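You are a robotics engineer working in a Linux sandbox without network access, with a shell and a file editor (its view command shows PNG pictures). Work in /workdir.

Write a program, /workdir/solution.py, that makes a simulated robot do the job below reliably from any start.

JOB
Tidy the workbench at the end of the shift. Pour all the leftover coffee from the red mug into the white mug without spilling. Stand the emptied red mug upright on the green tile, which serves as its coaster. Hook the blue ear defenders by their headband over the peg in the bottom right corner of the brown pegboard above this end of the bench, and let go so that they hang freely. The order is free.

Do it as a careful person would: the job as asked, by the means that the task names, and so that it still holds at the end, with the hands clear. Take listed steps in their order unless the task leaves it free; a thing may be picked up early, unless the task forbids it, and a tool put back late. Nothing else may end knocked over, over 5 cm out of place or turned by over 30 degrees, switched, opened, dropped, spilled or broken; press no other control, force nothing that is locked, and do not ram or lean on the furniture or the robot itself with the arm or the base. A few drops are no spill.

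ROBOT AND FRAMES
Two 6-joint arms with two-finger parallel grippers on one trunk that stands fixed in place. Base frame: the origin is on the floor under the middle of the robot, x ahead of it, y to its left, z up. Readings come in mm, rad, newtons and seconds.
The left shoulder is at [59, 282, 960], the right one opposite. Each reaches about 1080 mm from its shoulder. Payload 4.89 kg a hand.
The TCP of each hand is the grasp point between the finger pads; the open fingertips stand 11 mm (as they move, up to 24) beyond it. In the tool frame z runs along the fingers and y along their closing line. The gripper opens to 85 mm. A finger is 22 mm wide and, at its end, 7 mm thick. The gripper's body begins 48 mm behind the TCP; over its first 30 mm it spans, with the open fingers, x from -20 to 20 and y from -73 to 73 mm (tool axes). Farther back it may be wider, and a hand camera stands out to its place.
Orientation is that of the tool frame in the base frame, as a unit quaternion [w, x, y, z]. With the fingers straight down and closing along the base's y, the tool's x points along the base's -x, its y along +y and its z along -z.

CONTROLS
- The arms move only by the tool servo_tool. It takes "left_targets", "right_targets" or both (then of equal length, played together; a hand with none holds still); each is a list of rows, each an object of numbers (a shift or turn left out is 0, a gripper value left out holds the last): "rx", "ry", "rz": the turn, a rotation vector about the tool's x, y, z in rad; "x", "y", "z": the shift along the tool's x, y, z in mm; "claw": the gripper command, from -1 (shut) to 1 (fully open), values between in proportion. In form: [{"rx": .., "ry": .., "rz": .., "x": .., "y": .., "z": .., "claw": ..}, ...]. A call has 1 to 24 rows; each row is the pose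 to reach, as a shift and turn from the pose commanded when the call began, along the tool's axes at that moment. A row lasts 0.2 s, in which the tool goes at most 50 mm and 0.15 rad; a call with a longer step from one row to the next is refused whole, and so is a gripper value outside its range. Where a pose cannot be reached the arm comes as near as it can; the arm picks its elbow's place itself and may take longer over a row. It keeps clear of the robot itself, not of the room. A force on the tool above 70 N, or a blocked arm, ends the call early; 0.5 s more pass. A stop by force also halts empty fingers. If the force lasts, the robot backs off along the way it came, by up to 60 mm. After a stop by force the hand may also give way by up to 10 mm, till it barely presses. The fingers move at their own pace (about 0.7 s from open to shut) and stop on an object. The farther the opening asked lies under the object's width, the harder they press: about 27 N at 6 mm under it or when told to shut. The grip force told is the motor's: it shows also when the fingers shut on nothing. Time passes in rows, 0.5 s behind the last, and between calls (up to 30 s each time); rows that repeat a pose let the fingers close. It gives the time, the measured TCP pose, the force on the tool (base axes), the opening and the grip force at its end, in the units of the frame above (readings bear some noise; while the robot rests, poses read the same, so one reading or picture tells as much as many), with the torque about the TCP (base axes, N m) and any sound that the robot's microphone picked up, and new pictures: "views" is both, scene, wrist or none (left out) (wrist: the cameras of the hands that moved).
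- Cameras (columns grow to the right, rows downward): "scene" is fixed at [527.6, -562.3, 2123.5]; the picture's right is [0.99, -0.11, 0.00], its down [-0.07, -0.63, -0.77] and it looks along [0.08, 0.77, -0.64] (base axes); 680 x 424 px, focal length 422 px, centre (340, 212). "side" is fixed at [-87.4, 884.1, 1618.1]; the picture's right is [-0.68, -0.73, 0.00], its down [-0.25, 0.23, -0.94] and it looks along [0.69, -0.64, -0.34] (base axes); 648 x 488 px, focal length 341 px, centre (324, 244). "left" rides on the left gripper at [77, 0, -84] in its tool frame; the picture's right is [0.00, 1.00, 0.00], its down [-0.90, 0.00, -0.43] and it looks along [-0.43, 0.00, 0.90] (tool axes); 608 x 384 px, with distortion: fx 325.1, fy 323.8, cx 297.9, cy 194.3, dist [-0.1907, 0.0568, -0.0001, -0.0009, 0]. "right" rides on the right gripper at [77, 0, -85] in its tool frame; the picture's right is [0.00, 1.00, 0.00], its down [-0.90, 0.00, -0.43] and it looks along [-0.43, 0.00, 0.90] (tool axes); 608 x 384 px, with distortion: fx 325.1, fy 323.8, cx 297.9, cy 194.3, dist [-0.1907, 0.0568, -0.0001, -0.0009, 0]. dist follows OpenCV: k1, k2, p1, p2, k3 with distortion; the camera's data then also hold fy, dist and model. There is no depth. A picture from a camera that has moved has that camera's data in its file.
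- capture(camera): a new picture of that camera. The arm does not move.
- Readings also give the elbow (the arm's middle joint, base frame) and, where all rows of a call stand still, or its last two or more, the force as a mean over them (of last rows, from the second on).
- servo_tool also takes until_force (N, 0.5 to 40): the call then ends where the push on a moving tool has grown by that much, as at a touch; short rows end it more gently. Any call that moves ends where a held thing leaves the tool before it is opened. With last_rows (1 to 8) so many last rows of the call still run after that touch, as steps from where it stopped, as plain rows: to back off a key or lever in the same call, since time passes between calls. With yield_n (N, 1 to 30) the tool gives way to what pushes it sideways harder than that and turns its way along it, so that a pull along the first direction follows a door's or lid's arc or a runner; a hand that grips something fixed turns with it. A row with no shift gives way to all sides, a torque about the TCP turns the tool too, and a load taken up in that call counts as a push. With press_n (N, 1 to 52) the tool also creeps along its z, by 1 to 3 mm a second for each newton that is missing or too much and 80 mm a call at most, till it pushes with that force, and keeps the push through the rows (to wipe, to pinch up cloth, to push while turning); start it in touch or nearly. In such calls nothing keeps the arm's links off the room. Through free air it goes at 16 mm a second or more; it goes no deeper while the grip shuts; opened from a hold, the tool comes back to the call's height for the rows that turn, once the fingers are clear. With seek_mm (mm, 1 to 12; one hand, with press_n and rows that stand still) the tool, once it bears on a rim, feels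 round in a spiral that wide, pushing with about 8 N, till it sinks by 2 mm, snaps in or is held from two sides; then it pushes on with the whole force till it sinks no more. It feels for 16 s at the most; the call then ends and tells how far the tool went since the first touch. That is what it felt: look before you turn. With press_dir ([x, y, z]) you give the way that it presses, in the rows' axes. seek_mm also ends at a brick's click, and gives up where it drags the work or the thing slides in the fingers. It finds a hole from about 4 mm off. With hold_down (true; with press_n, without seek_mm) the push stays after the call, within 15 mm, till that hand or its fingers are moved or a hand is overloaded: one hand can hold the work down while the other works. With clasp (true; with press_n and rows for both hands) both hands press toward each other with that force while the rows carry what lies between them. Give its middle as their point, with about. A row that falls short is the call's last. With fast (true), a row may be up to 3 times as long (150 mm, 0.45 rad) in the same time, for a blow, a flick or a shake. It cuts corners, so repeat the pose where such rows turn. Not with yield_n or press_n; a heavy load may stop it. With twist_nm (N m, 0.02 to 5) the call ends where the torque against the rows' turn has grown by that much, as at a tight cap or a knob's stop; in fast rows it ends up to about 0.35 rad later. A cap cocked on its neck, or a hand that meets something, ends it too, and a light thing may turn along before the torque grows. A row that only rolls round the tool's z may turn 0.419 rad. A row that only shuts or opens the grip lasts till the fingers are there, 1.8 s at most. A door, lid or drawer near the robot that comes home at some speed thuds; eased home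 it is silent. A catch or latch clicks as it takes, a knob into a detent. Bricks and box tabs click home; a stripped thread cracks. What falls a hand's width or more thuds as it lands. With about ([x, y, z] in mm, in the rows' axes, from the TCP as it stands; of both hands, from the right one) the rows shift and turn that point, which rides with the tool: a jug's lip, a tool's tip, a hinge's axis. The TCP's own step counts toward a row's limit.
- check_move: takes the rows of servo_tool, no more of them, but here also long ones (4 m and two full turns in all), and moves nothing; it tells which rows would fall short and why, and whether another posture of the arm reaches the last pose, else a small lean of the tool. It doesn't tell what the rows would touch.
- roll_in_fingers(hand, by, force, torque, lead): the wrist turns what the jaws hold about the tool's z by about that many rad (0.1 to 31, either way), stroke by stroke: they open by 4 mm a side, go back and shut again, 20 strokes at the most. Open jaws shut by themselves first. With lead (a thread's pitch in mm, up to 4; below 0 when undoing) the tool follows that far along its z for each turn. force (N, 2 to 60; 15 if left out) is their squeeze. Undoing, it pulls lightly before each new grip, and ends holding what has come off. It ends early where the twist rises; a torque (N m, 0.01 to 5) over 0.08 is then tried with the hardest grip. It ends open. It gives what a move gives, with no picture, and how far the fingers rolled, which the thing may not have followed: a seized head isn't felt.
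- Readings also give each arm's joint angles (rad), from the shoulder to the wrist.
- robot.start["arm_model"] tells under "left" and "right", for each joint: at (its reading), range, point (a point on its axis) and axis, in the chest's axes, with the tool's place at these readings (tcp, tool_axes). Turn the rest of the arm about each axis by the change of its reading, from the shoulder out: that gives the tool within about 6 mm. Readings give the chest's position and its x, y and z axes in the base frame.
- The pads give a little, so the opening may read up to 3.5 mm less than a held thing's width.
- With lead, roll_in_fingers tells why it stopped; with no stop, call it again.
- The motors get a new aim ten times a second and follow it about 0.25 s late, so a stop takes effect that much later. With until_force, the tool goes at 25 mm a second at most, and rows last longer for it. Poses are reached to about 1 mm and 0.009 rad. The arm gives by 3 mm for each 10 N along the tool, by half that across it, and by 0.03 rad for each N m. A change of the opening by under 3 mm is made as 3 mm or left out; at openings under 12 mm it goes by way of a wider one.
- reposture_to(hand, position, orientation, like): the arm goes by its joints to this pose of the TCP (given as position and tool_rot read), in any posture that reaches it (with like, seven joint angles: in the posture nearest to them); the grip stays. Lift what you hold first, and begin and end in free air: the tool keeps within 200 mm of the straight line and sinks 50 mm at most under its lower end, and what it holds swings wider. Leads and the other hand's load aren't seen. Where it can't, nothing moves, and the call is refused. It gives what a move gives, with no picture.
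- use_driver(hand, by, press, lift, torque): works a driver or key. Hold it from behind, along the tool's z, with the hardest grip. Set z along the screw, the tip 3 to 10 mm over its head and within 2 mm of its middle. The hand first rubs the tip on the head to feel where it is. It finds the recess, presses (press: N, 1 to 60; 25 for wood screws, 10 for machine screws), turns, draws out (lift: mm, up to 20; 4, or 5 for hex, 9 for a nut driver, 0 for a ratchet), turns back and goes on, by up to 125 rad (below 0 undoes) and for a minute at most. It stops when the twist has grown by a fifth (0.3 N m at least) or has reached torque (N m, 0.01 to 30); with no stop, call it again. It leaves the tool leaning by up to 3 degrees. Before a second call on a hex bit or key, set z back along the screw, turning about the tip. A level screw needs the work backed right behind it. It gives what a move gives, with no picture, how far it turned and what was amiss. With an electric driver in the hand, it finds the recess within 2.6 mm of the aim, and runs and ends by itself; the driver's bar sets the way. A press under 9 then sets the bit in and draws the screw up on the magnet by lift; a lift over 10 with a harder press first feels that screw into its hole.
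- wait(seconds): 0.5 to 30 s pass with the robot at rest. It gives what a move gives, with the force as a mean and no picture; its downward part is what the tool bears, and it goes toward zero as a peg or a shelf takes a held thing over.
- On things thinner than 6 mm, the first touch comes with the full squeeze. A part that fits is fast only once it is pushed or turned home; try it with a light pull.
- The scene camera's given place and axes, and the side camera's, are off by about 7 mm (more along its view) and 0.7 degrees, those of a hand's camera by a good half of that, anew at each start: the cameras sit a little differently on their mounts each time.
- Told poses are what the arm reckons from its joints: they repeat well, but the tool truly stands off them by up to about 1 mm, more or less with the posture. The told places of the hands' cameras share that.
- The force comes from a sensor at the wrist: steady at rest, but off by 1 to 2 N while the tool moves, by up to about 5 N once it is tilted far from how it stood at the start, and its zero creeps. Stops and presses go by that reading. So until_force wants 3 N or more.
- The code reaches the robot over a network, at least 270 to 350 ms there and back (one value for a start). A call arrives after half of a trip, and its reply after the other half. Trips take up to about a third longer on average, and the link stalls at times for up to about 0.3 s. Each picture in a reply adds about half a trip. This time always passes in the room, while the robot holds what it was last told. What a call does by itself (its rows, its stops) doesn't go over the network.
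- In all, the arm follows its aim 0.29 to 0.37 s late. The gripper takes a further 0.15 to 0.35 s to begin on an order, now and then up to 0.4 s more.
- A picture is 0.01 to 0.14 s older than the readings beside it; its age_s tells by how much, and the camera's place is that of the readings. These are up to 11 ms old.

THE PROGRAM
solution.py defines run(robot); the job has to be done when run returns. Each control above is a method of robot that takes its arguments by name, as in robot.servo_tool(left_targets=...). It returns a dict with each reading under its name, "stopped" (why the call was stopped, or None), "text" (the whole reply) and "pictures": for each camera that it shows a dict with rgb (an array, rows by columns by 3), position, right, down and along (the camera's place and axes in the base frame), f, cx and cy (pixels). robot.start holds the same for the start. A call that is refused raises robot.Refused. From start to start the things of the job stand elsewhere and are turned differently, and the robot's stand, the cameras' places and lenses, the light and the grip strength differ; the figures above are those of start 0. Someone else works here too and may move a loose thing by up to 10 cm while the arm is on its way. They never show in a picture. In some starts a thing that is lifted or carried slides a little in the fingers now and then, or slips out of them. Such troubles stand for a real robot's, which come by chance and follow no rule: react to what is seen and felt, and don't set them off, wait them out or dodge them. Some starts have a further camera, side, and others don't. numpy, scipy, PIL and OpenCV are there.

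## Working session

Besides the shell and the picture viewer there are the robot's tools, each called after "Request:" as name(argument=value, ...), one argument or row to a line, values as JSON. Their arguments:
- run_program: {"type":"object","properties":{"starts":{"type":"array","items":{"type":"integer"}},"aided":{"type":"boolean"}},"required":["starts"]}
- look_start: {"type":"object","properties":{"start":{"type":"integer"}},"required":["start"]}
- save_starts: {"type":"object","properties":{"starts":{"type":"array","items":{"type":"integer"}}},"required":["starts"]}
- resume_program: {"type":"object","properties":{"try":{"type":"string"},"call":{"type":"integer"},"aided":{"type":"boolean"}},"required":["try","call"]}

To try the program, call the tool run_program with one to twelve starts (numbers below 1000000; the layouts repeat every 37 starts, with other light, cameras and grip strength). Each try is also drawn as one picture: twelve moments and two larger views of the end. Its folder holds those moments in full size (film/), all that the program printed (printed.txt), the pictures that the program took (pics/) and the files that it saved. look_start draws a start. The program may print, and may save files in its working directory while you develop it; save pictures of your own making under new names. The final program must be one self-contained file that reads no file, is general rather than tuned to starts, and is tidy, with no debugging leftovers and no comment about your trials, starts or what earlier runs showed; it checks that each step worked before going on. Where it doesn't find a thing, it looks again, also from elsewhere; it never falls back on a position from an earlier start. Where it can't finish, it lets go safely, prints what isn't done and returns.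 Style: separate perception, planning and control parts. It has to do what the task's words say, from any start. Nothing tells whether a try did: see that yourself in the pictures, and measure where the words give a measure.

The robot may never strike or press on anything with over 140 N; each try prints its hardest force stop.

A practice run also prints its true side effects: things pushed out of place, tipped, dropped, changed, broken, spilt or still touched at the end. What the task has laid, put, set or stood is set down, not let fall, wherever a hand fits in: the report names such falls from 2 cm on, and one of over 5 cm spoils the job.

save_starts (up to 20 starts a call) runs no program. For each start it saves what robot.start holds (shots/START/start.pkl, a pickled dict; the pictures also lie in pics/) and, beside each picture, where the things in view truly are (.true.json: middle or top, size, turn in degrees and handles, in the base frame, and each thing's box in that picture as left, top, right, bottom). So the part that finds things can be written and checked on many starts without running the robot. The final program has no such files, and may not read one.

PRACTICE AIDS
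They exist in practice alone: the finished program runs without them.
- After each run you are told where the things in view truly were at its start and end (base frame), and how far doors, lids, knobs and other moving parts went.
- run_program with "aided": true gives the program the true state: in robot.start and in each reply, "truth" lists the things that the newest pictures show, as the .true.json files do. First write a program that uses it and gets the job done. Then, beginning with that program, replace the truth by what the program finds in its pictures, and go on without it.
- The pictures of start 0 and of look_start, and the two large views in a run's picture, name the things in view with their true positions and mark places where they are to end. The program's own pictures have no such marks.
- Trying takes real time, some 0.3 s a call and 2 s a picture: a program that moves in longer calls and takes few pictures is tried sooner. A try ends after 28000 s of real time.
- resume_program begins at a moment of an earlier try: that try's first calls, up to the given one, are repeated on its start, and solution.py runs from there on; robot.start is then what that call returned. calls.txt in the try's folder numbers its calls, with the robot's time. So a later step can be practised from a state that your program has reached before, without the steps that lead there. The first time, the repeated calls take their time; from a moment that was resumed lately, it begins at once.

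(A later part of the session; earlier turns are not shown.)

```bash
cd /workdir/dev; cat parts/3_plan.py
```

```text
# ======================================================================================
# Planning
# ======================================================================================

MARGIN = 15.0           # kept from the furniture
LIFT = 118.0            # takes a thing over all else on the bench
CUP_OPENING = 61.0      # leaves room for one finger between the cups
OPENINGS = {RED: FULL_OPENING, DEFENDERS: CUP_OPENING}
PEEK_TILT = 25.0        # of the held mug, when the camera looks past it
POUR_FROM, POUR_TO = 45.0, 106.0
PLAIN, FLIPPED = 1, -1  # the wrist's postures: the first suits work from above, the second from the side

# Poses of the tool that belong together, the way to the first, and what was chosen for them.
Plan = namedtuple("Plan", "route poses choice")


class Arm:
    """Closed-form kinematics of one arm, with the elbow up and the wrist in one of its postures."""

    UPPER, FORE, WRIST_OFFSET, WRIST_LINK, HAND = 425.0, 392.0, 134.0, 100.0, 242.0

    def __init__(self, side, start):
        model = start["arm_model"][side]
        self.sign = 1.0 if side == "left" else -1.0
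        self.base = np.add(start["chest position"], model["point"][0])
        self.limits = np.delete(model["range"], 2, axis=0).T
        self.posture = PLAIN

    def body(self, tool):
        """Balls that cover the arm and its open hand at this tool pose."""
        arm = self.links(self.solve(tool[None])[0])[1][0]
        return np.vstack([arm, placed_balls(tool, hand_balls(FULL_OPENING))])

    def threshold(self):
        """Joint angles next to where the wrist passes into its other posture, and the tool's pose there."""
        joints = np.array([0, 0, 1.5, 0.3, 0.4 * self.posture, 0])
        return joints, self.links(joints[None])[0][0]

    def _plane(self, swing):
        """The direction in which the arm reaches, and the one across it toward the trunk."""
        ahead = outward(np.degrees(swing))
        return ahead, self.sign * np.cross(ahead, Z)

    def links(self, joints):
        """Tool poses, and balls that cover the arm, from the shoulder to the wrist."""
        ahead, across = self._plane(-self.sign * joints[:, 0])

        def leaning(angle):
            return np.sin(angle)[:, None] * ahead + np.cos(angle)[:, None] * Z

        wrist_angle = joints[:, 1] + joints[:, 2] - joints[:, 3]
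        link = leaning(wrist_angle + np.pi / 2)
        pointing = np.cos(joints[:, 4:5]) * across - np.sin(joints[:, 4:5]) * leaning(wrist_angle)
        upper = self.UPPER * leaning(joints[:, 1])
        fore = self.FORE * leaning(joints[:, 1] + joints[:, 2])
        elbow = self.base + upper
        knuckle = elbow + fore + self.WRIST_OFFSET * across
        wrist = knuckle + self.WRIST_LINK * link
        tools = frame(-link, pointing, wrist + self.HAND * pointing)
        tools = tools @ spin(-self.sign * joints[:, 5:6] * Z)
        parts = [(self.base + 138 * across + share * upper, 66) for share in (0, 0.25, 0.5, 0.75, 1)]
        parts += [(elbow + share * fore, 52) for share in np.linspace(0, 1, 7)]
        parts += [(knuckle - 65 * across, 50), (knuckle - 15 * link, 55), (knuckle + 45 * link, 48),
                  (wrist - 15 * pointing, 55), (wrist + 55 * pointing, 46)]
        return tools, np.stack([balls(radius, centres) for centres, radius in parts], 1)

    def solve(self, tools):
        """Joint angles for tool poses, and how far (rad) they keep from limits and singular postures."""
        pointing = tools[:, :3, 2]
        wrist = spot(tools) - self.HAND * pointing - self.base
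        radius = norm(wrist[:, :2], axis=1)
        sidestep = np.arcsin(np.minimum(self.WRIST_OFFSET / radius, 1))
        swing = np.radians(heading(wrist)) + self.sign * sidestep
        ahead, across = self._plane(swing)
        bend = self.posture * np.arccos(np.clip(dot(across, pointing), -1, 1))
        wrist_angle = np.arctan2(-self.posture * dot(pointing, ahead), -self.posture * pointing[:, 2])
        link = np.cos(wrist_angle)[:, None] * ahead - np.sin(wrist_angle)[:, None] * Z
        knuckle = wrist - self.WRIST_LINK * link
        reach, height = dot(knuckle, ahead), knuckle[:, 2]
        cosine = (reach ** 2 + height ** 2 - self.UPPER ** 2 - self.FORE ** 2) / (2 * self.UPPER * self.FORE)
        elbow = np.arccos(np.clip(cosine, -1, 1))
        shoulder = np.arctan2(reach, height) - np.arctan2(
            self.FORE * np.sin(elbow), self.UPPER + self.FORE * np.cos(elbow))
        nod = (shoulder + elbow - wrist_angle + 1.3) % (2 * np.pi) - 1.3
        roll = np.arctan2(dot(tools[:, :3, 0], np.cross(link, pointing)), -dot(tools[:, :3, 0], link))
        joints = np.stack([-self.sign * swing, shoulder, elbow, nod, bend, -self.sign * roll], 1)
        slack = np.min([(joints - self.limits[0]).min(1) - 0.01, (self.limits[1] - joints).min(1) - 0.01,
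                        abs(np.sin(bend)) - 0.28, elbow - 0.2, 0.95 - sidestep], axis=0)
        return joints, slack


def box_gap(spheres, boxes):
    """Least distance from each set of balls to the boxes."""
    centres = spheres[:, :, None, :3]
    excess = np.maximum(boxes[:, 0] - centres, centres - boxes[:, 1])
    distance = norm(np.maximum(excess, 0), axis=-1) + np.minimum(excess.max(-1), 0)
    return (distance - spheres[:, :, 3:]).min((1, 2))


def ball_gap(spheres, others):
    """Least distance from each set of balls to other balls."""
    a, b = spheres[..., :3], others[..., :3]
    square = dot(a, a)[..., None] + dot(b, b)[..., None, :] - 2 * a @ b.swapaxes(-1, -2)
    return (np.sqrt(np.maximum(square, 0)) - spheres[..., 3:] - others[..., None, :, 3]).min((1, 2))


def travel(joints, others):
    """A measure of the effort to go between postures."""
    steps = abs(joints - others) * [2, 2, 1.5, 1, 1, 0.7]
    return steps.max(-1) + 0.2 * steps.sum(-1)


def cheapest(costs, count):
    return [index for index in np.argsort(costs)[:count] if np.isfinite(costs[index])]


def pitched(pitch):
    """The tool pointing along x and down by this much, with its camera on top."""
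    return turn(Y, pitch) @ frame(Z, X)


def aimed(eyes, target, picture_down, above=6.0):
    """Tool poses whose camera sees the target from these places, so far above the picture's middle."""
    along = target - np.asarray(eyes, float)
    return frame(np.cross(picture_down, along), along, eyes) @ turn(X, -above) @ inv(CAMERA_MOUNT)


def side_grasps():
    """Grasps round the mug's middle, from the side away from its handle, each with a penalty."""
    for pitch, height, short, penalty in ((20, 48, 4, 0), (30, 58, 5, 5)):
        for off in (0, 18, -18, 35, -35, 50, -50):
            yield turn(Z, off) @ shift(height * Z) @ pitched(pitch) @ shift(-short * Z), penalty + 0.01 * abs(off)


def top_grasps():
    """Grasps of the mug from above, with the fingers on either side of the handle, each with a penalty."""
    for side, off in product((0, 180), (0, 30, -30)):
        yield turn(Z, side + off) @ shift((MUG_HEIGHT - 32) * Z) @ frame(X, -Z), 0.02 * abs(off)


def cup_grasps():
    """Grasps of one ear cup from above, with the camera away from the headband, each with a penalty."""
    for side, low, tilt, twist in product((-1, 1), (0, 12, 22), (20, 12, 28), (0, 4, -4, 7, -7)):
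        grasp = shift([side * CUP_MIDDLE, -low, 18]) @ turn(Z, twist) @ turn(X, tilt) @ frame(-Y, -Z)
        yield grasp, 0.09 * low + 0.05 * abs(tilt - 20) + 0.6 * abs(twist)


def mug_approach(mug, grasp):
    """Tool poses from above and behind a mug to the grasp."""
    tool = mug @ grasp
    back = unit(Z - 0.9 * tool[..., :3, 2])
    return np.stack([shift(distance * back) @ tool for distance in (105, 65, 30, 0)], -3)


def cup_approach(defenders, grasp):
    return defenders @ grasp @ shift(np.outer((95, 60, 30, 0), -Z))


def pouring(white, grasp, direction, lip, tilts):
    """Tool poses that tip the held mug toward a direction, its lip staying over the white mug.

    lip is the heading of the pouring lip in the held mug's frame. It stays high enough for the
    finger that lies under it.
    """
    height = np.interp(tilts, (0, 25, 45, 55, 68, 80, 95), (112, 104, 68, 57, 46, 38, 31))
    height += 0.4 * max(0, grasp[2, 3] - MUG_HEIGHT / 2)
    over = shift(np.outer(height + MUG_HEIGHT, Z) - 10 * X)
    tipped = turn(Y, tilts) @ shift([-MUG_RADIUS, 0, -MUG_HEIGHT]) @ turn(Z, -lip) @ grasp
    return shift(spot(white)) @ turn(Z, direction)[..., None, :, :] @ over @ tipped


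def turning(mug, grasp, angle):
    """Tool poses that turn the mug where it stands, barely lifted."""
    return shift(4 * Z) @ mug @ turn(Z, np.linspace(0, angle, 10)) @ grasp


def presenting(peg, lean, skew):
    """The ear defenders with their cups on the board and the headband, leaning in, over the peg."""
    cups = [-CUP_AXES[1] - 0.42 * abs(skew), 0, PRONG_TIP + 26 - BAND_APEX]
    return peg @ shift(cups) @ turn(Z, skew) @ turn(Y, lean) @ frame(-Y, -X)


class Planner:
    """Chooses reachable poses and ways for one arm that keep clear of everything known."""

    BULGES = np.array(list(product((0, -80, -170, -280, 90), (0, 100, -100, 220, -220), (0, 50, 120, 220))))

    def __init__(self, arm, things):
        self.arm = arm
        self.things = things
        self.room = None
        self.other_arm = np.zeros((0, 4))

    def in_posture(self, posture):
        """The same planner for the arm with its wrist in this posture."""
        planner = copy(self)
        planner.arm = copy(self.arm)
        planner.arm.posture = posture
        return planner

    # ---- what is free

    def check(self, tools, load=None, opening=FULL_OPENING, touch=(), extra=()):
        """Joint angles, their slack and the clearance, for tool poses.

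        touch names what may be touched: things, or the load to let it meet the furniture.
        extra lists more boxes to keep out of.
        """
        joints, slack = self.arm.solve(tools)
        gap = np.full(len(tools), -np.inf)
        reached = slack > -0.1
        if not reached.any():
            return joints, slack, gap
        arm = self.arm.links(joints[reached])[1]
        hand = placed_balls(tools[reached], hand_balls(opening))
        laden = hand
        if load:
            carried = placed_balls(tools[reached] @ inv(load.grasp), SOLIDS[load.name])
            laden = np.concatenate([hand, carried], 1)
        moving = np.concatenate([arm[:, 5:], laden], 1)
        gaps = [ball_gap(laden, arm[:, :12]), ball_gap(arm[:, 14:], arm[:, :5]),
                box_gap(moving, TRUNK) - MARGIN]
        if len(self.other_arm):
            gaps.append(ball_gap(moving, self.other_arm) - 2 * MARGIN)
        solids = [placed_balls(pose, SOLIDS[name]) for name, pose in self.things.items()
                  if name in SOLIDS and name not in touch and not (load and name == load.name)]
        if solids:
            gaps.append(2 * ball_gap(moving, np.vstack(solids)) - 6)
        if self.room is not None:
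            body = np.concatenate([arm, hand if load and load.name in touch else laden], 1)
            body[..., :3] = placed(inv(self.room), body[..., :3])
            gaps.append(box_gap(body, np.concatenate([FURNITURE, *extra])) - MARGIN)
        gap[reached] = np.min(gaps, axis=0)
        return joints, slack, gap

    def rate(self, sequences, **conditions):
        """The cost of each sequence of poses (infinite if it can't be run), and its joint angles."""
        count, length = sequences.shape[:2]
        joints, slack, gap = self.check(sequences.reshape(-1, 4, 4), **conditions)
        joints = joints.reshape(count, length, 6)
        slack, gap = slack.reshape(count, length).min(1), gap.reshape(count, length).min(1)
        jump = abs(np.diff(joints, axis=1, prepend=joints[:, :1])).max((1, 2))
        cost = np.clip(20 - gap, 0, 20) / 8 + np.clip(0.15 - slack, 0, 1) * 12
        return np.where((slack > 0) & (gap > 0) & (jump < 1.2), cost, np.inf), joints

    def route(self, start, goal, load=None, opening=FULL_OPENING):
        """Tool poses from start to goal, over all that is on the bench; a held mug stays level."""
        shares = np.linspace(0, 1, 97)
        ends = self.arm.solve(np.stack([start, goal]))[0]
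        if load and load.name == RED:
            swing = wrapped(heading(goal[:3, 1]) - heading(start[:3, 1]))
            ways = []
            for angle, span in product((swing, swing - np.copysign(360, swing)),
                                       ((0, 1), (0.25, 0.75), (0, 0.55), (0.45, 1))):
                way = turn(Z, np.interp(shares, span, (0, angle))) @ between(start, turn(Z, -angle) @ goal, shares)
                way[:, :3, 3] = spot(between(start, goal, shares))
                ways.append(way)
        else:
            ways = [self.arm.links(np.linspace(*ends, len(shares)))[0], between(start, goal, shares)]
        conditions = dict(load=load, opening=opening, extra=(BENCH_CLUTTER, PEG_SPACE))
        bulges = shift(self.BULGES[:, None] * np.sin(np.pi * shares)[:, None])
        for way in ways:
            costs = self.rate(bulges[:, 8:-8:4] @ way[8:-8:4], **conditions)[0] + norm(self.BULGES, axis=1) / 90
            for index in cheapest(costs, 4):
                path = bulges[index] @ way
                joints, slack, gap = self.check(path, **conditions)
                if (slack.min() > min(0, slack[0]) - 0.005 and gap.min() > min(0, gap[0], gap[-1]) - 1
                        and abs(np.diff(joints, axis=0)).max() < 0.3):
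                    return path
        return None

    def _best(self, what, start, sequences, costs, choices, **conditions):
        """The cheapest sequence to whose first pose there is a route."""
        costs = costs + travel(self.arm.solve(sequences[:, 0])[0], self.arm.solve(start[None])[0])
        for index in cheapest(costs, 6):
            route = self.route(start, sequences[index, 0], **conditions)
            if route is not None:
                return Plan(route, sequences[index], choices[index])
        raise NoWay(f"there is no clear way to {what}")

    # ---- looking

    def reach(self, start, tools, penalties=0.0, **conditions):
        """A plan to the handiest of these poses."""
        costs = self.rate(tools[:, None], extra=(BENCH_CLUTTER, PEG_SPACE), **conditions)[0] + penalties
        return self._best("a viewpoint", start, tools[:, None], costs, tools, **conditions)

    def look_ahead(self, start, pan, height):
        """A plan to look level from in front of the arm's shoulder."""
        eyes = np.array([[ahead, self.arm.sign * aside, height] for ahead, aside in product((360, 400), (320, 370))])
        return self.reach(start, aimed(eyes, eyes + outward(pan), Z, 0), 0.5 * np.arange(len(eyes)))

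    def look_at_board(self, start, target, aside):
        """A plan to see a place on the pegboard from so far to its left."""
        offsets = np.array(list(product((-370, -420), (aside, 0.6 * aside), (0, -70, -140))))
        eyes = target + offsets @ self.room[:3, :3].T
        penalties = 0.02 * norm(offsets - offsets[0], axis=1)
        return self.reach(start, np.vstack([aimed(eyes, target, up, 0) for up in (Z, -Z)]), np.tile(penalties, 2))

    def park(self, start):
        """A plan to a place near the trunk, out of the other arm's way."""
        places = [[ahead, self.arm.sign * aside, 1330] for ahead, aside in product((330, 380), (400, 460, 340))]
        return self.reach(start, shift(places) @ frame(-X, -Z), 0.5 * np.arange(len(places)))

    def approach_flip(self, start):
        return self.reach(start, self.arm.threshold()[1][None])

    def look_down(self, start, target, distance, **conditions):
        """A plan to see a place on the bench from as nearly overhead as is handy."""
        roll, lean = np.array(list(product(range(0, 360, 20), (0, 12, -12, 24, -24, 36, -36)))).T
        slant = turn(Z, roll) @ turn(Y, lean)
        tools = aimed(target + distance * slant[:, :3, 2], target, slant[:, :3, 0])
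        return self.reach(start, tools, 0.15 * abs(lean), **conditions)

    def peek(self, start, target, load, onward):
        """A plan to see a place on the bench beside the held mug, on the way to a further pose."""
        direction, side, height = np.array(list(product(range(0, 360, 10), (1, -1), (265, 300)))).T
        level = turn(Z, -90 - heading(load.grasp[:3, 1])) @ load.grasp
        cameras = turn(Z, direction) @ turn(X, side * PEEK_TILT) @ level @ CAMERA_MOUNT
        rays = cameras[:, :3, 2] + 0.76 * side[:, None] * cameras[:, :3, 0]
        cameras[:, :3, 3] = target + rays * ((BENCH_TOP + height - target[2]) / rays[:, 2])[:, None]
        tools = cameras @ inv(CAMERA_MOUNT)
        detour = 3 * travel(self.arm.solve(tools)[0], self.arm.solve(onward[None])[0])
        return self.reach(start, tools, 0.01 * height + detour, load=load, opening=2 * MUG_RADIUS)

    def put_back(self, start, load):
        """A plan to a place over a free pose of rest, its choice, at or near where the load was taken."""
        offsets = lattice(80, 40)
        rests = shift(offsets) @ self.things[load.name]
        places = spot(inv(self.room) @ rests)[:, :2]
        astray = ((places < BENCH_AREA[0] + 90) | (places > BENCH_AREA[1] - 90)).any(1) & offsets.any(1)
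        down = shift(np.outer((LIFT, 60, 0), Z)) @ (rests @ load.grasp)[:, None]
        conditions = dict(load=load, opening=OPENINGS[load.name])
        costs = self.rate(down, touch=[load.name], **conditions)[0] + np.where(astray, np.inf, norm(offsets, axis=1))
        return self._best(f"put the {load.name} back", start, down, costs, rests, **conditions)

    # ---- the ear defenders

    def _hangs(self, peg, grasp):
        choices = list(product((17, 12, 22, 8), (0, 6, -6, 12, -12)))
        out = -peg[:3, 0]
        steps = shift([100 * out, 40 * out, -4 * out, 6 * out - 60 * Z, 90 * out - 45 * Z])
        sequences = np.stack([steps @ presenting(peg, *choice) @ grasp for choice in choices])
        costs = self.rate(sequences, load=Load(DEFENDERS, grasp), opening=CUP_OPENING, touch=[DEFENDERS])[0]
        return sequences, costs + [0.15 * abs(lean - 17) + 0.2 * abs(skew) for lean, skew in choices], choices

    def hang(self, start, peg, load):
        """A plan to a place in front of the peg; the choice is the lean and skew to present at."""
        return self._best("the peg", start, *self._hangs(peg, load.grasp), load=load, opening=CUP_OPENING)

    def pick_defenders(self, start, peg):
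        """A plan to a grasp, its choice, with which they can be hung."""
        grasps, penalties = zip(*cup_grasps())
        sequences = np.stack([cup_approach(self.things[DEFENDERS], grasp) for grasp in grasps])
        lifted = np.concatenate([sequences, shift(LIFT * Z) @ sequences[:, -1:]], 1)
        costs = self.rate(lifted, opening=CUP_OPENING, touch=[DEFENDERS])[0] + penalties
        for index in np.flatnonzero(np.isfinite(costs)):
            costs[index] += self._hangs(peg, grasps[index])[1].min()
        return self._best("the ear defenders", start, sequences, costs, grasps, opening=CUP_OPENING)

    # ---- the mug

    def _pours(self, grasp):
        """The mug is tipped sideways, so that its weight comes to lie on the lower finger."""
        offsets, directions = np.array([90, -90, 70, -70]), np.arange(0, 360, 8)
        lips = wrapped(heading(grasp[:3, 2]) + offsets)
        tilts = np.array([PEEK_TILT, 35, 47, 60, 72, 84, 95, POUR_TO + 4])
        sequences = np.concatenate([pouring(self.things[WHITE], grasp, directions, lip, tilts) for lip in lips])
        costs = self.rate(sequences, load=Load(RED, grasp), opening=2 * MUG_RADIUS)[0]
        penalties = 0.15 * (90 - abs(offsets)) + np.interp(abs(lips), (30, 40, 90), (30, 1.5, 0))
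        choices = [(direction, lip) for lip, direction in product(lips, directions)]
        return sequences, costs + np.repeat(penalties, len(directions)), choices

    def _stands(self, foot, grasp):
        yaws = np.arange(0, 360, 4) - heading(grasp[:3, 1])
        mugs = shift(foot) @ turn(Z, yaws)
        down = shift(np.outer((LIFT, 60, 0), Z)) @ (mugs @ grasp)[:, None]
        costs = self.rate(down, load=Load(RED, grasp), touch=[RED])[0]
        return down, np.maximum(costs, self.rate(mug_approach(mugs, grasp), touch=[RED])[0]), yaws

    def pour(self, start, load):
        """A plan to a place over the white mug; the choice is the direction and lip to pour with."""
        return self._best("pour", start, *self._pours(load.grasp), load=load, opening=2 * MUG_RADIUS)

    def stand(self, start, foot, load):
        """A plan to a place over the point where the held mug is to stand."""
        return self._best("stand the mug", start, *self._stands(foot, load.grasp),
                          load=load, opening=2 * MUG_RADIUS)

    def _side_picks(self, mugs):
        """For each pose of the red mug and each side grasp: the approach, and the cost of all that follows.

        A grasp that doesn't reach the tile is dear but will do, as the mug can be taken anew.
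        """
        grasps, penalties = zip(*side_grasps())
        sequences = mug_approach(mugs[:, None], np.stack(grasps))
        lifted = np.concatenate([sequences, shift(LIFT * Z) @ sequences[:, :, -1:]], 2)
        costs, joints = self.rate(lifted.reshape(-1, 5, 4, 4), touch=[RED])
        costs, joints = costs.reshape(len(mugs), -1) + penalties, joints[:, -1].reshape(len(mugs), -1, 6)
        for index in np.flatnonzero(np.isfinite(costs).any(0)):
            pours, pour_costs, _ = self._pours(grasps[index])
            ways = travel(joints[:, index, None], self.arm.solve(pours[:, 0])[0])
            stand_cost = self._stands(coaster(self.things[TILE]), grasps[index])[1].min()
            costs[:, index] += (ways + pour_costs).min(1) + min(stand_cost, 8)
        return sequences, costs, grasps

    def _top_picks(self, cost_to_follow):
        grasps, penalties = zip(*top_grasps())
        sequences = mug_approach(self.things[RED], np.stack(grasps))
        costs = self.rate(sequences, touch=[RED])[0] + penalties
        return sequences, costs + [cost_to_follow(grasp) for grasp in grasps], grasps

    def _turn_picks(self, angle):
        return self._top_picks(lambda grasp: self.rate(
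            turning(self.things[RED], grasp, angle)[None], load=Load(RED, grasp), touch=[RED])[0][0])

    def mug_turn(self):
        """The angle by which the red mug has to be turned before it can be taken from the side."""
        angles = np.arange(-220, 221, 5)
        costs = self.in_posture(FLIPPED)._side_picks(self.things[RED] @ turn(Z, angles))[1].min(1)
        costs = np.max([costs, np.roll(costs, 1), np.roll(costs, -1)], axis=0).clip(max=costs + 4)
        costs += 2 * (angles != 0) + 0.006 * abs(angles)
        for angle in angles[cheapest(costs, 30)]:
            if angle == 0 or np.isfinite(self._turn_picks(angle)[1]).any():
                return angle
        raise NoWay("there is no clear way to take the red mug")

    def pick_to_turn(self, start, angle):
        """A plan to a grasp from above, its choice, with which the red mug can be turned by this angle."""
        return self._best("the red mug", start, *self._turn_picks(angle))

    def pick_to_pour(self, start):
        """A plan to a grasp from the side, its choice, with which the red mug can be poured."""
        sequences, costs, grasps = self._side_picks(self.things[RED][None])
        return self._best("the red mug", start, sequences[0], costs[0], grasps)

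    def pick_to_stand(self, start):
        """A plan to a grasp from above, its choice, with which the red mug can be stood on the tile."""
        foot = coaster(self.things[TILE])
        return self._best("the red mug", start, *self._top_picks(lambda grasp: self._stands(foot, grasp)[1].min()))
```

```bash
cd /workdir/dev; cat parts/4_control.py parts/5_job.py
```

```text
# ======================================================================================
# Control
# ======================================================================================

# The longest step and turn in one row of 0.2 s.
Pace = namedtuple("Pace", "shift turn")
BRISK, STEADY, SLOW, POURING = Pace(38, 7), Pace(18, 3.2), Pace(9, 2), Pace(8, 0.95)
MAX_ROWS, RAMP_ROWS = 24, 4


def timed(path, pace, ramp):
    """Poses along a path, one for each row, split into calls that each start and end softly."""
    distances, angles = apart(path[:-1], path[1:])
    clock = np.r_[0, np.cumsum(np.maximum(distances / pace.shift, angles / pace.turn) + 1e-6)]
    calls = int(np.ceil(clock[-1] / (MAX_ROWS - ramp)))
    for count in range(1, MAX_ROWS + 1):
        rows = np.arange(1, count + 1)
        speeds = np.minimum(np.minimum(rows, rows[::-1]) / (ramp + 1), 1)
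        if speeds.sum() >= clock[-1] / calls:
            break
    times = (np.arange(calls)[:, None] + np.cumsum(speeds) / speeds.sum()) / calls * clock[-1]
    times = np.minimum(times.ravel(), clock[-1])
    poses = shift(np.stack([np.interp(times, clock, values) for values in spot(path).T], 1))
    poses[:, :3, :3] = Slerp(clock, Rotation.from_matrix(path[:, :3, :3]))(times).as_matrix()
    return poses.reshape(calls, count, 4, 4)


class Hand:
    """One arm with its gripper and camera."""

    def __init__(self, robot, side):
        self.robot, self.side = robot, side
        self.reading = robot.start
        self.mount = inv(self.pose) @ camera_pose(robot.start["pictures"][side])
        self.correction, self.gains = np.eye(4), None

    @property
    def pose(self):
        pose = shift(self.reading[f"{self.side}_position"])
        pose[:3, :3] = Rotation.from_quat(np.roll(self.reading[f"{self.side}_tool_rot"], -1)).as_matrix()
        return pose

    @property
    def opening(self):
        return self.reading[f"{self.side}_gripper_width"]

    @property
    def posture(self):
        return PLAIN if self.reading[f"{self.side}_joint angles"][5] > 0 else FLIPPED

    def _order(self, control, **arguments):
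        try:
            self.reading = control(**arguments)
        except self.robot.Refused as refusal:
            raise Setback(f"a move was refused: {refusal}") from refusal
        return self.reading["stopped"]

    def _servo(self, rows, **guard):
        return self._order(self.robot.servo_tool, **{f"{self.side}_targets": rows}, **guard)

    def _follow(self, path, pace, ramp, **guard):
        """Gives the reason if the arm was stopped on the way."""
        for poses in timed(np.vstack([self.pose[None], np.reshape(path, (-1, 4, 4))]), pace, ramp):
            steps = inv(self.pose) @ poses
            rows = [dict(zip(("x", "y", "z", "rx", "ry", "rz"), values))
                    for values in np.c_[spot(steps), rotvec(steps)].tolist()]
            stopped = self._servo(rows, **guard)
            if stopped:
                return stopped
            distance, angle = apart(self.pose, poses[-1])
            if distance > 25 or angle > 8:
                raise Setback(f"the {self.side} arm fell short of its aim")
        return None

    def move(self, path, pace=BRISK):
        """Follow a path through free air."""
        stopped = self._follow(path, pace, RAMP_ROWS)
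        if stopped:
            raise Setback(f"the {self.side} arm was {stopped}")

    def feel(self, path, step, force):
        """Follow a path in short steps till the hand meets this force; tells whether it did."""
        return bool(self._follow(path, Pace(step, 2), 0, until_force=force))

    def reposture(self, joints, pose):
        """Go by the joints to a pose, in the posture nearest to these angles."""
        quaternion = np.roll(Rotation.from_matrix(pose[:3, :3]).as_quat(), 1)
        self._order(self.robot.reposture_to, hand=self.side, position=spot(pose).tolist(),
                    orientation=quaternion.tolist(), like=np.insert(joints, 2, 0).tolist())

    def grip(self, opening):
        self._servo([{"claw": 2 * opening / FULL_OPENING - 1}])

    def pause(self, seconds):
        self.reading = self.robot.wait(seconds=seconds)

    def picture(self):
        return self.robot.capture(camera=self.side)["pictures"][self.side]

    def view(self):
        """What the camera sees now, and the tool's pose at that moment."""
        picture = self.picture()
        return View(picture, self.correction, self.gains), camera_pose(picture) @ inv(self.mount)


# ======================================================================================
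# The job
# ======================================================================================

LOOKOUTS = ((0, 1520), (-35, 1480), (35, 1440), (0, 1400))      # pan and height
SURVEY = ((-370, 230), (-370, -70), (-520, 80), (-220, 80))     # places on the bench, in the room's frame
HELD_WIDTHS = {RED: (72, 81), DEFENDERS: (44, 57)}
APPROACHES = {RED: mug_approach, DEFENDERS: cup_approach}
HUNG, POURED, STOOD = "hanging up the ear defenders", "pouring the coffee", "standing the red mug on the tile"


def retried(times, step, *arguments):
    """Run a step till it works, so many times at the most."""
    for _ in range(times - 1):
        try:
            return step(*arguments)
        except Setback as setback:
            print(f"Trying again: {setback}.")
    return step(*arguments)


class Job:
    def __init__(self, robot):
        self.things = {}        # where each thing was last seen at rest
        self.hands = [Hand(robot, side) for side in ("left", "right")]
        self.planners = [Planner(Arm(hand.side, robot.start), self.things) for hand in self.hands]
        self.hand = self.planner = self.peg = self.load = None
        self.to_do = [HUNG, POURED, STOOD]

    def use(self, index):
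        """Make this arm the one that moves."""
        self.hand, self.planner = self.hands[index], self.planners[index]
        self.planner.other_arm = self.planners[1 - index].arm.body(self.hands[1 - index].pose)

    def go(self, choose, *arguments):
        """Have a plan made from where the hand is, and travel to its first pose."""
        plan = choose(self.hand.pose, *arguments)
        self.hand.move(plan.route, STEADY if self.load else BRISK)
        return plan

    def visit(self, choose, *arguments):
        """Travel to a viewpoint if there is a way; tells whether there was."""
        try:
            self.go(choose, *arguments)
        except NoWay:
            return False
        return True

    # ---- getting to know the place

    def find_workplace(self):
        """Find the pegboard, choose the arm nearer to it and park the other, then find the peg."""
        pictures = [[hand.picture()] for hand in self.hands]
        for pan, height in LOOKOUTS:
            for index in (0, 1):
                self.use(index)
                if self.visit(self.planner.look_ahead, pan, height):
                    pictures[index].append(self.hand.picture())
            board = find_board([View(picture, np.eye(4)) for taken in pictures for picture in taken[1:]])
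            if board is not None:
                break
        else:
            raise Setback("the pegboard is nowhere to be seen")
        self.note_board(board)
        worker = int(board[1, 3] < 0)
        self.use(1 - worker)
        self.go(self.planner.park)
        self.use(worker)
        self.find_peg(board, pictures[worker])

    def note_board(self, board):
        for planner in self.planners:
            planner.room = shift(-board[2, 3] * Z) @ board

    def find_peg(self, board, earlier):
        """Find the peg from two or more sides; the same pictures tell how the camera sits."""
        pictures = []
        for aside in (-130, 130, 0, -240, 220, -60):
            if not self.visit(self.planner.look_at_board, placed(board, [0, 100, 220])[0], aside):
                continue
            pictures.append(self.hand.picture())
            correction = camera_correction(earlier + pictures, self.hand.mount) if len(pictures) > 1 else None
            if correction is None:
                continue
            self.hand.correction = correction
            views = [View(picture, correction) for picture in earlier[1:] + pictures]
            board = fit_board(views, board)
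            self.note_board(board)
            self.peg = find_peg(views[-len(pictures):], board)
            if self.peg is not None:
                return
        raise Setback("the peg could not be made out")

    # ---- keeping track of the things

    def look(self):
        """A view with the fingers and the load blanked out. It notes how the load lies in the fingers."""
        view, tool = self.hand.view()
        holds_mug = self.load and self.load.name == RED
        if not holds_mug:
            view.hide(tool, finger_solids(self.hand.opening))
        if self.load:
            self.note_load(view, tool)
        if holds_mug:
            view.hide(tool, finger_solids(self.hand.opening))
            view.hide(tool @ inv(self.load.grasp), MUG_AND_HANDLE)
        return view

    def holds(self, name):
        low, high = HELD_WIDTHS[name]
        return low < self.hand.opening < high

    def note_load(self, view, tool):
        if not self.holds(self.load.name):
            raise Setback(f"the {self.load.name} slipped from the fingers")
        held = find_held(view, tool, self.load)
        if held is not None:
            self.load = Load(self.load.name, inv(held) @ tool)

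    def coaster(self):
        return spot(self.things[TILE]) + TILE_SIZE[2] * Z

    def spot_again(self, view, name, share=0.5):
        """Look for a thing round its last place. Gives how far it has moved, or None if it doesn't show."""
        last = self.things[name]
        places = spot(last) * [1, 1, 0] + BENCH_TOP * Z + lattice(120, 60)
        if name == RED and TILE in self.things:
            places = np.vstack([places, self.coaster() + lattice(30, 60)])
        pose = find(view, name, places, last, share)
        if pose is None:
            return None
        self.things[name] = pose
        distance, angle = apart(pose, last)
        return distance + (0 if name == TILE else angle)

    def survey(self, names):
        """Look over the bench till these things have been seen."""
        missing = set(names)
        cells = BENCH_AREA.mean(0) + lattice(330, 60)[:, :2]
        cells = placed(self.planner.room, np.c_[cells, np.full(len(cells), BENCH_TOP)])
        for place in SURVEY:
            if not self.visit(self.planner.look_down, placed(self.planner.room, [*place, BENCH_TOP])[0], 500):
                continue
            view = self.look()
            for name in sorted(missing):
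                pose = find(view, name, cells)
                if pose is not None:
                    self.things[name] = pose
                    missing.remove(name)
            if not missing:
                return
        raise Setback(f"not to be seen on the bench: {', '.join(sorted(missing))}")

    def locate(self, name):
        """Make sure of a thing's pose from overhead, searching the bench if it has gone; gives the view."""
        for distance in (300, 340, 280, 380):
            if name not in self.things:
                self.survey([name])
            self.go(self.planner.look_down, spot(self.things[name]) * [1, 1, 0] + (BENCH_TOP + 60) * Z, distance)
            view = self.look()
            if self.spot_again(view, name) is not None:
                return view
            del self.things[name]
        raise Setback(f"the {name} could not be made out")

    def peek_at(self, name, onward):
        """Make sure of a thing's pose while the red mug is in the hand."""
        last = spot(self.things[name]) + (70 if name == WHITE else 0) * Z
        for offset in (0 * X, -90 * X, 90 * Y, -90 * Y, 90 * X):
            if (self.visit(self.planner.peek, last + offset, self.load, onward)
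                    and self.spot_again(self.look(), name) is not None):
                return
        raise Setback(f"the {name} could not be made out")

    # ---- taking and setting down

    def take(self, name, choose, *arguments):
        """Grasp a thing, following it if it is moved, and lift it."""
        hand = self.hand
        self.locate(name)
        hand.grip(OPENINGS[name])
        for _ in range(4):
            grasp = self.go(choose, *arguments).choice
            moved = self.spot_again(self.look(), name)
            if moved is not None and moved < 15:
                hand.move(APPROACHES[name](self.things[name], grasp)[1], STEADY)
                moved = self.spot_again(self.look(), name)
                if moved is not None and moved < 10:
                    break
                hand.move(shift(50 * Z) @ hand.pose, STEADY)
            self.locate(name)
        else:
            raise Setback(f"the {name} could not be lined up with")
        way = APPROACHES[name](self.things[name], grasp)
        hand.feel(way[1:], 5, 5)
        if apart(hand.pose, way[-1])[0] < 7:
            hand.grip(0)
            if self.holds(name):
                self.load = Load(name, inv(self.things[name]) @ hand.pose)
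                hand.move(shift(LIFT * Z) @ hand.pose, SLOW)
                self.look()
                return
        self.let_go(name, way)
        raise Setback(f"the grasp of the {name} missed")

    def let_go(self, name, way):
        """Open the fingers and back out along the way that they came in."""
        self.hand.grip(OPENINGS[name])
        self.load = None
        self.hand.move(self.hand.pose @ inv(way[-1]) @ way[::-1], Pace(12, 2))

    def set_down(self, rest):
        """Lower the load from above till it bears at this pose, and let go."""
        hand, name = self.hand, self.load.name
        hand.move(shift(45 * Z) @ rest @ self.load.grasp, STEADY)
        self.look()
        tool = rest @ self.load.grasp
        hand.move(shift(10 * Z) @ tool, SLOW)
        if not hand.feel(shift(-14 * Z) @ tool, 2, 4):
            hand.move(shift(LIFT * Z) @ tool, SLOW)
            raise Setback(f"the {name} found nothing to bear on")
        self.things[name] = rest
        self.let_go(name, APPROACHES[name](rest, self.load.grasp))

    def free_hand(self):
        """Put back what the hand still holds, and leave it open above the bench."""
        low = BENCH_TOP + 140 - self.hand.pose[2, 3]
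        if low > 5:
            self.hand.move(shift(low * Z) @ self.hand.pose, SLOW)
        if self.load and self.holds(self.load.name):
            rest = self.things[self.load.name]
            self.go(self.planner.carry, rest, self.load)
            self.set_down(rest)
        self.load = None
        self.hand.grip(FULL_OPENING)

    # ---- the ear defenders

    def hook_on(self):
        """Bring the headband over the prongs, by feeling for the board, and lower it till it bears."""
        hand, inward = self.hand, self.peg[:3, 0]
        presented = presenting(self.peg, *self.go(self.planner.hang, self.peg, self.load).choice)
        for distance in (75, 30):
            self.look()
            hand.move(shift(-distance * inward) @ presented @ self.load.grasp, SLOW)
        touched = hand.feel(shift(15 * inward) @ presented @ self.load.grasp, 3, 6)
        self.look()
        if touched and self.lower_onto_prongs():
            return
        self.look()
        hand.move(shift(max(0, PRONG_TIP + 32 - self.headband()[0][2]) * Z - 4 * inward) @ hand.pose, SLOW)
        hand.feel(shift(-100 * inward) @ hand.pose, 5, 6)
        raise Setback("the headband did not come to bear on the peg")

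    def headband(self):
        """The held headband's apex in the peg's frame, and how far the ear defenders reach along its x."""
        held = inv(self.peg) @ self.hand.pose @ inv(self.load.grasp)
        solid = placed_balls(held, DEFENDER_BALLS)
        return placed(held, BAND_APEX * Y)[0], (solid[:, 0] + solid[:, 3]).max()

    def lower_onto_prongs(self):
        """From touching the board, centre the headband over the prongs and lower it; tells if it bears there."""
        apex, board = self.headband()
        if board < -15:
            return False
        clear = max(2, PRONG_REACH / 2 - (board - apex[0]))
        above = shift(self.peg[:3, :3] @ [-clear, -apex[1], 0]) @ self.hand.pose
        self.hand.move(above, SLOW)
        touched = self.hand.feel(shift(-(apex[2] + 16) * Z) @ above, 3, 4)
        self.look()
        return touched and self.headband()[0][2] < PRONG_TIP / 2

    def hang_defenders(self):
        self.free_hand()
        self.take(DEFENDERS, self.planner.pick_defenders, self.peg)
        retried(3, self.hook_on)
        self.let_go(DEFENDERS, shift(np.outer((100, 0), -self.hand.pose[:3, 2])) @ self.hand.pose)
        del self.things[DEFENDERS]
        for aside in (None, -60, 60, -160):
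            if aside and not self.visit(self.planner.look_at_board, spot(hanging(self.peg)), aside):
                continue
            if find_hanging(self.look(), self.peg) is not None:
                self.things[DEFENDERS] = hanging(self.peg)
                self.to_do.remove(HUNG)
                return
        raise Setback("the ear defenders don't hang on the peg")

    # ---- the mug

    def check_aim(self):
        """With the mug half tipped, see that the white mug still stands under its lip."""
        view, aimed_at = self.look(), self.things[WHITE]
        if self.spot_again(view, WHITE) is None and share_in_view(view, WHITE, aimed_at) > 0.65:
            raise Setback("the white mug is no longer under the lip")
        if norm(spot(self.things[WHITE]) - spot(aimed_at)) > 20:
            raise Setback("the white mug has been moved")

    def drain(self, lip):
        """Hold the mug tipped till no more coffee shows in it."""
        for _ in range(4):
            self.hand.pause(2)
            view, tool = self.hand.view()
            if not coffee_shows(view, tool @ inv(self.load.grasp), lip):
                return
        raise Setback("coffee still shows in the red mug")

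    def pour(self):
        """Tip the red mug over the white one in stages, minding how it lies in the fingers, and right it."""
        self.peek_at(WHITE, self.planner.pour(self.hand.pose, self.load).poses[0])
        direction, lip = self.go(self.planner.pour, self.load).choice
        tilt, white = 0, self.things[WHITE]

        def tip(goal, pace):
            nonlocal tilt
            self.hand.move(pouring(white, self.load.grasp, direction, lip, np.linspace(tilt, goal, 20)), pace)
            tilt = goal

        self.look()
        try:
            tip(POUR_FROM, STEADY)
            self.check_aim()
            white = self.things[WHITE]
            for stage in np.linspace(POUR_FROM, POUR_TO, 5)[1:]:
                tip(stage, POURING)
                self.look()
            self.drain(lip)
        finally:
            if self.holds(RED):
                tip(0, STEADY)
        self.to_do.remove(POURED)

    def stand_mug(self):
        """Stand the held mug in the middle of the tile, and see that it stands there."""
        self.peek_at(TILE, self.planner.stand(self.hand.pose, self.coaster(), self.load).poses[0])
        rest = resting(RED, self.coaster(), self.go(self.planner.stand, self.coaster(), self.load).choice)
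        self.set_down(rest)
        view = self.locate(RED)
        view.hide(self.things[RED], MUG_AND_HANDLE)
        if self.spot_again(view, TILE, 0.3) is None:
            del self.things[TILE]
            raise Setback("the tile doesn't show under the red mug")
        if norm(spot(self.things[RED]) - self.coaster()) > 15:
            raise Setback("the red mug doesn't stand in the middle of the tile")
        self.to_do.remove(STOOD)

    def empty_and_stand_mug(self):
        self.free_hand()
        if TILE not in self.things:
            self.survey([TILE])
        if POURED in self.to_do:
            self.locate(WHITE)
        self.take(RED, self.planner.pick_mug, POURED in self.to_do)
        if POURED in self.to_do:
            retried(3, self.pour)
        self.stand_mug()

    def finish(self):
        self.free_hand()
        self.go(self.planner.park)


def attempt(times, step, *arguments):
    """Run a step that the job can go on without; tells whether it worked."""
    try:
        retried(times, step, *arguments)
    except Setback as setback:
        print(f"Giving up on this step: {setback}.")
        return False
    return True


def run(robot):
    job = Job(robot)
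    if attempt(2, job.find_workplace):
        attempt(1, job.survey, [RED, WHITE, TILE, DEFENDERS])
        attempt(4, job.hang_defenders)
        attempt(4, job.empty_and_stand_mug)
        attempt(2, job.finish)
    print(f"Not done: {'; '.join(job.to_do)}." if job.to_do else "All done.")
```

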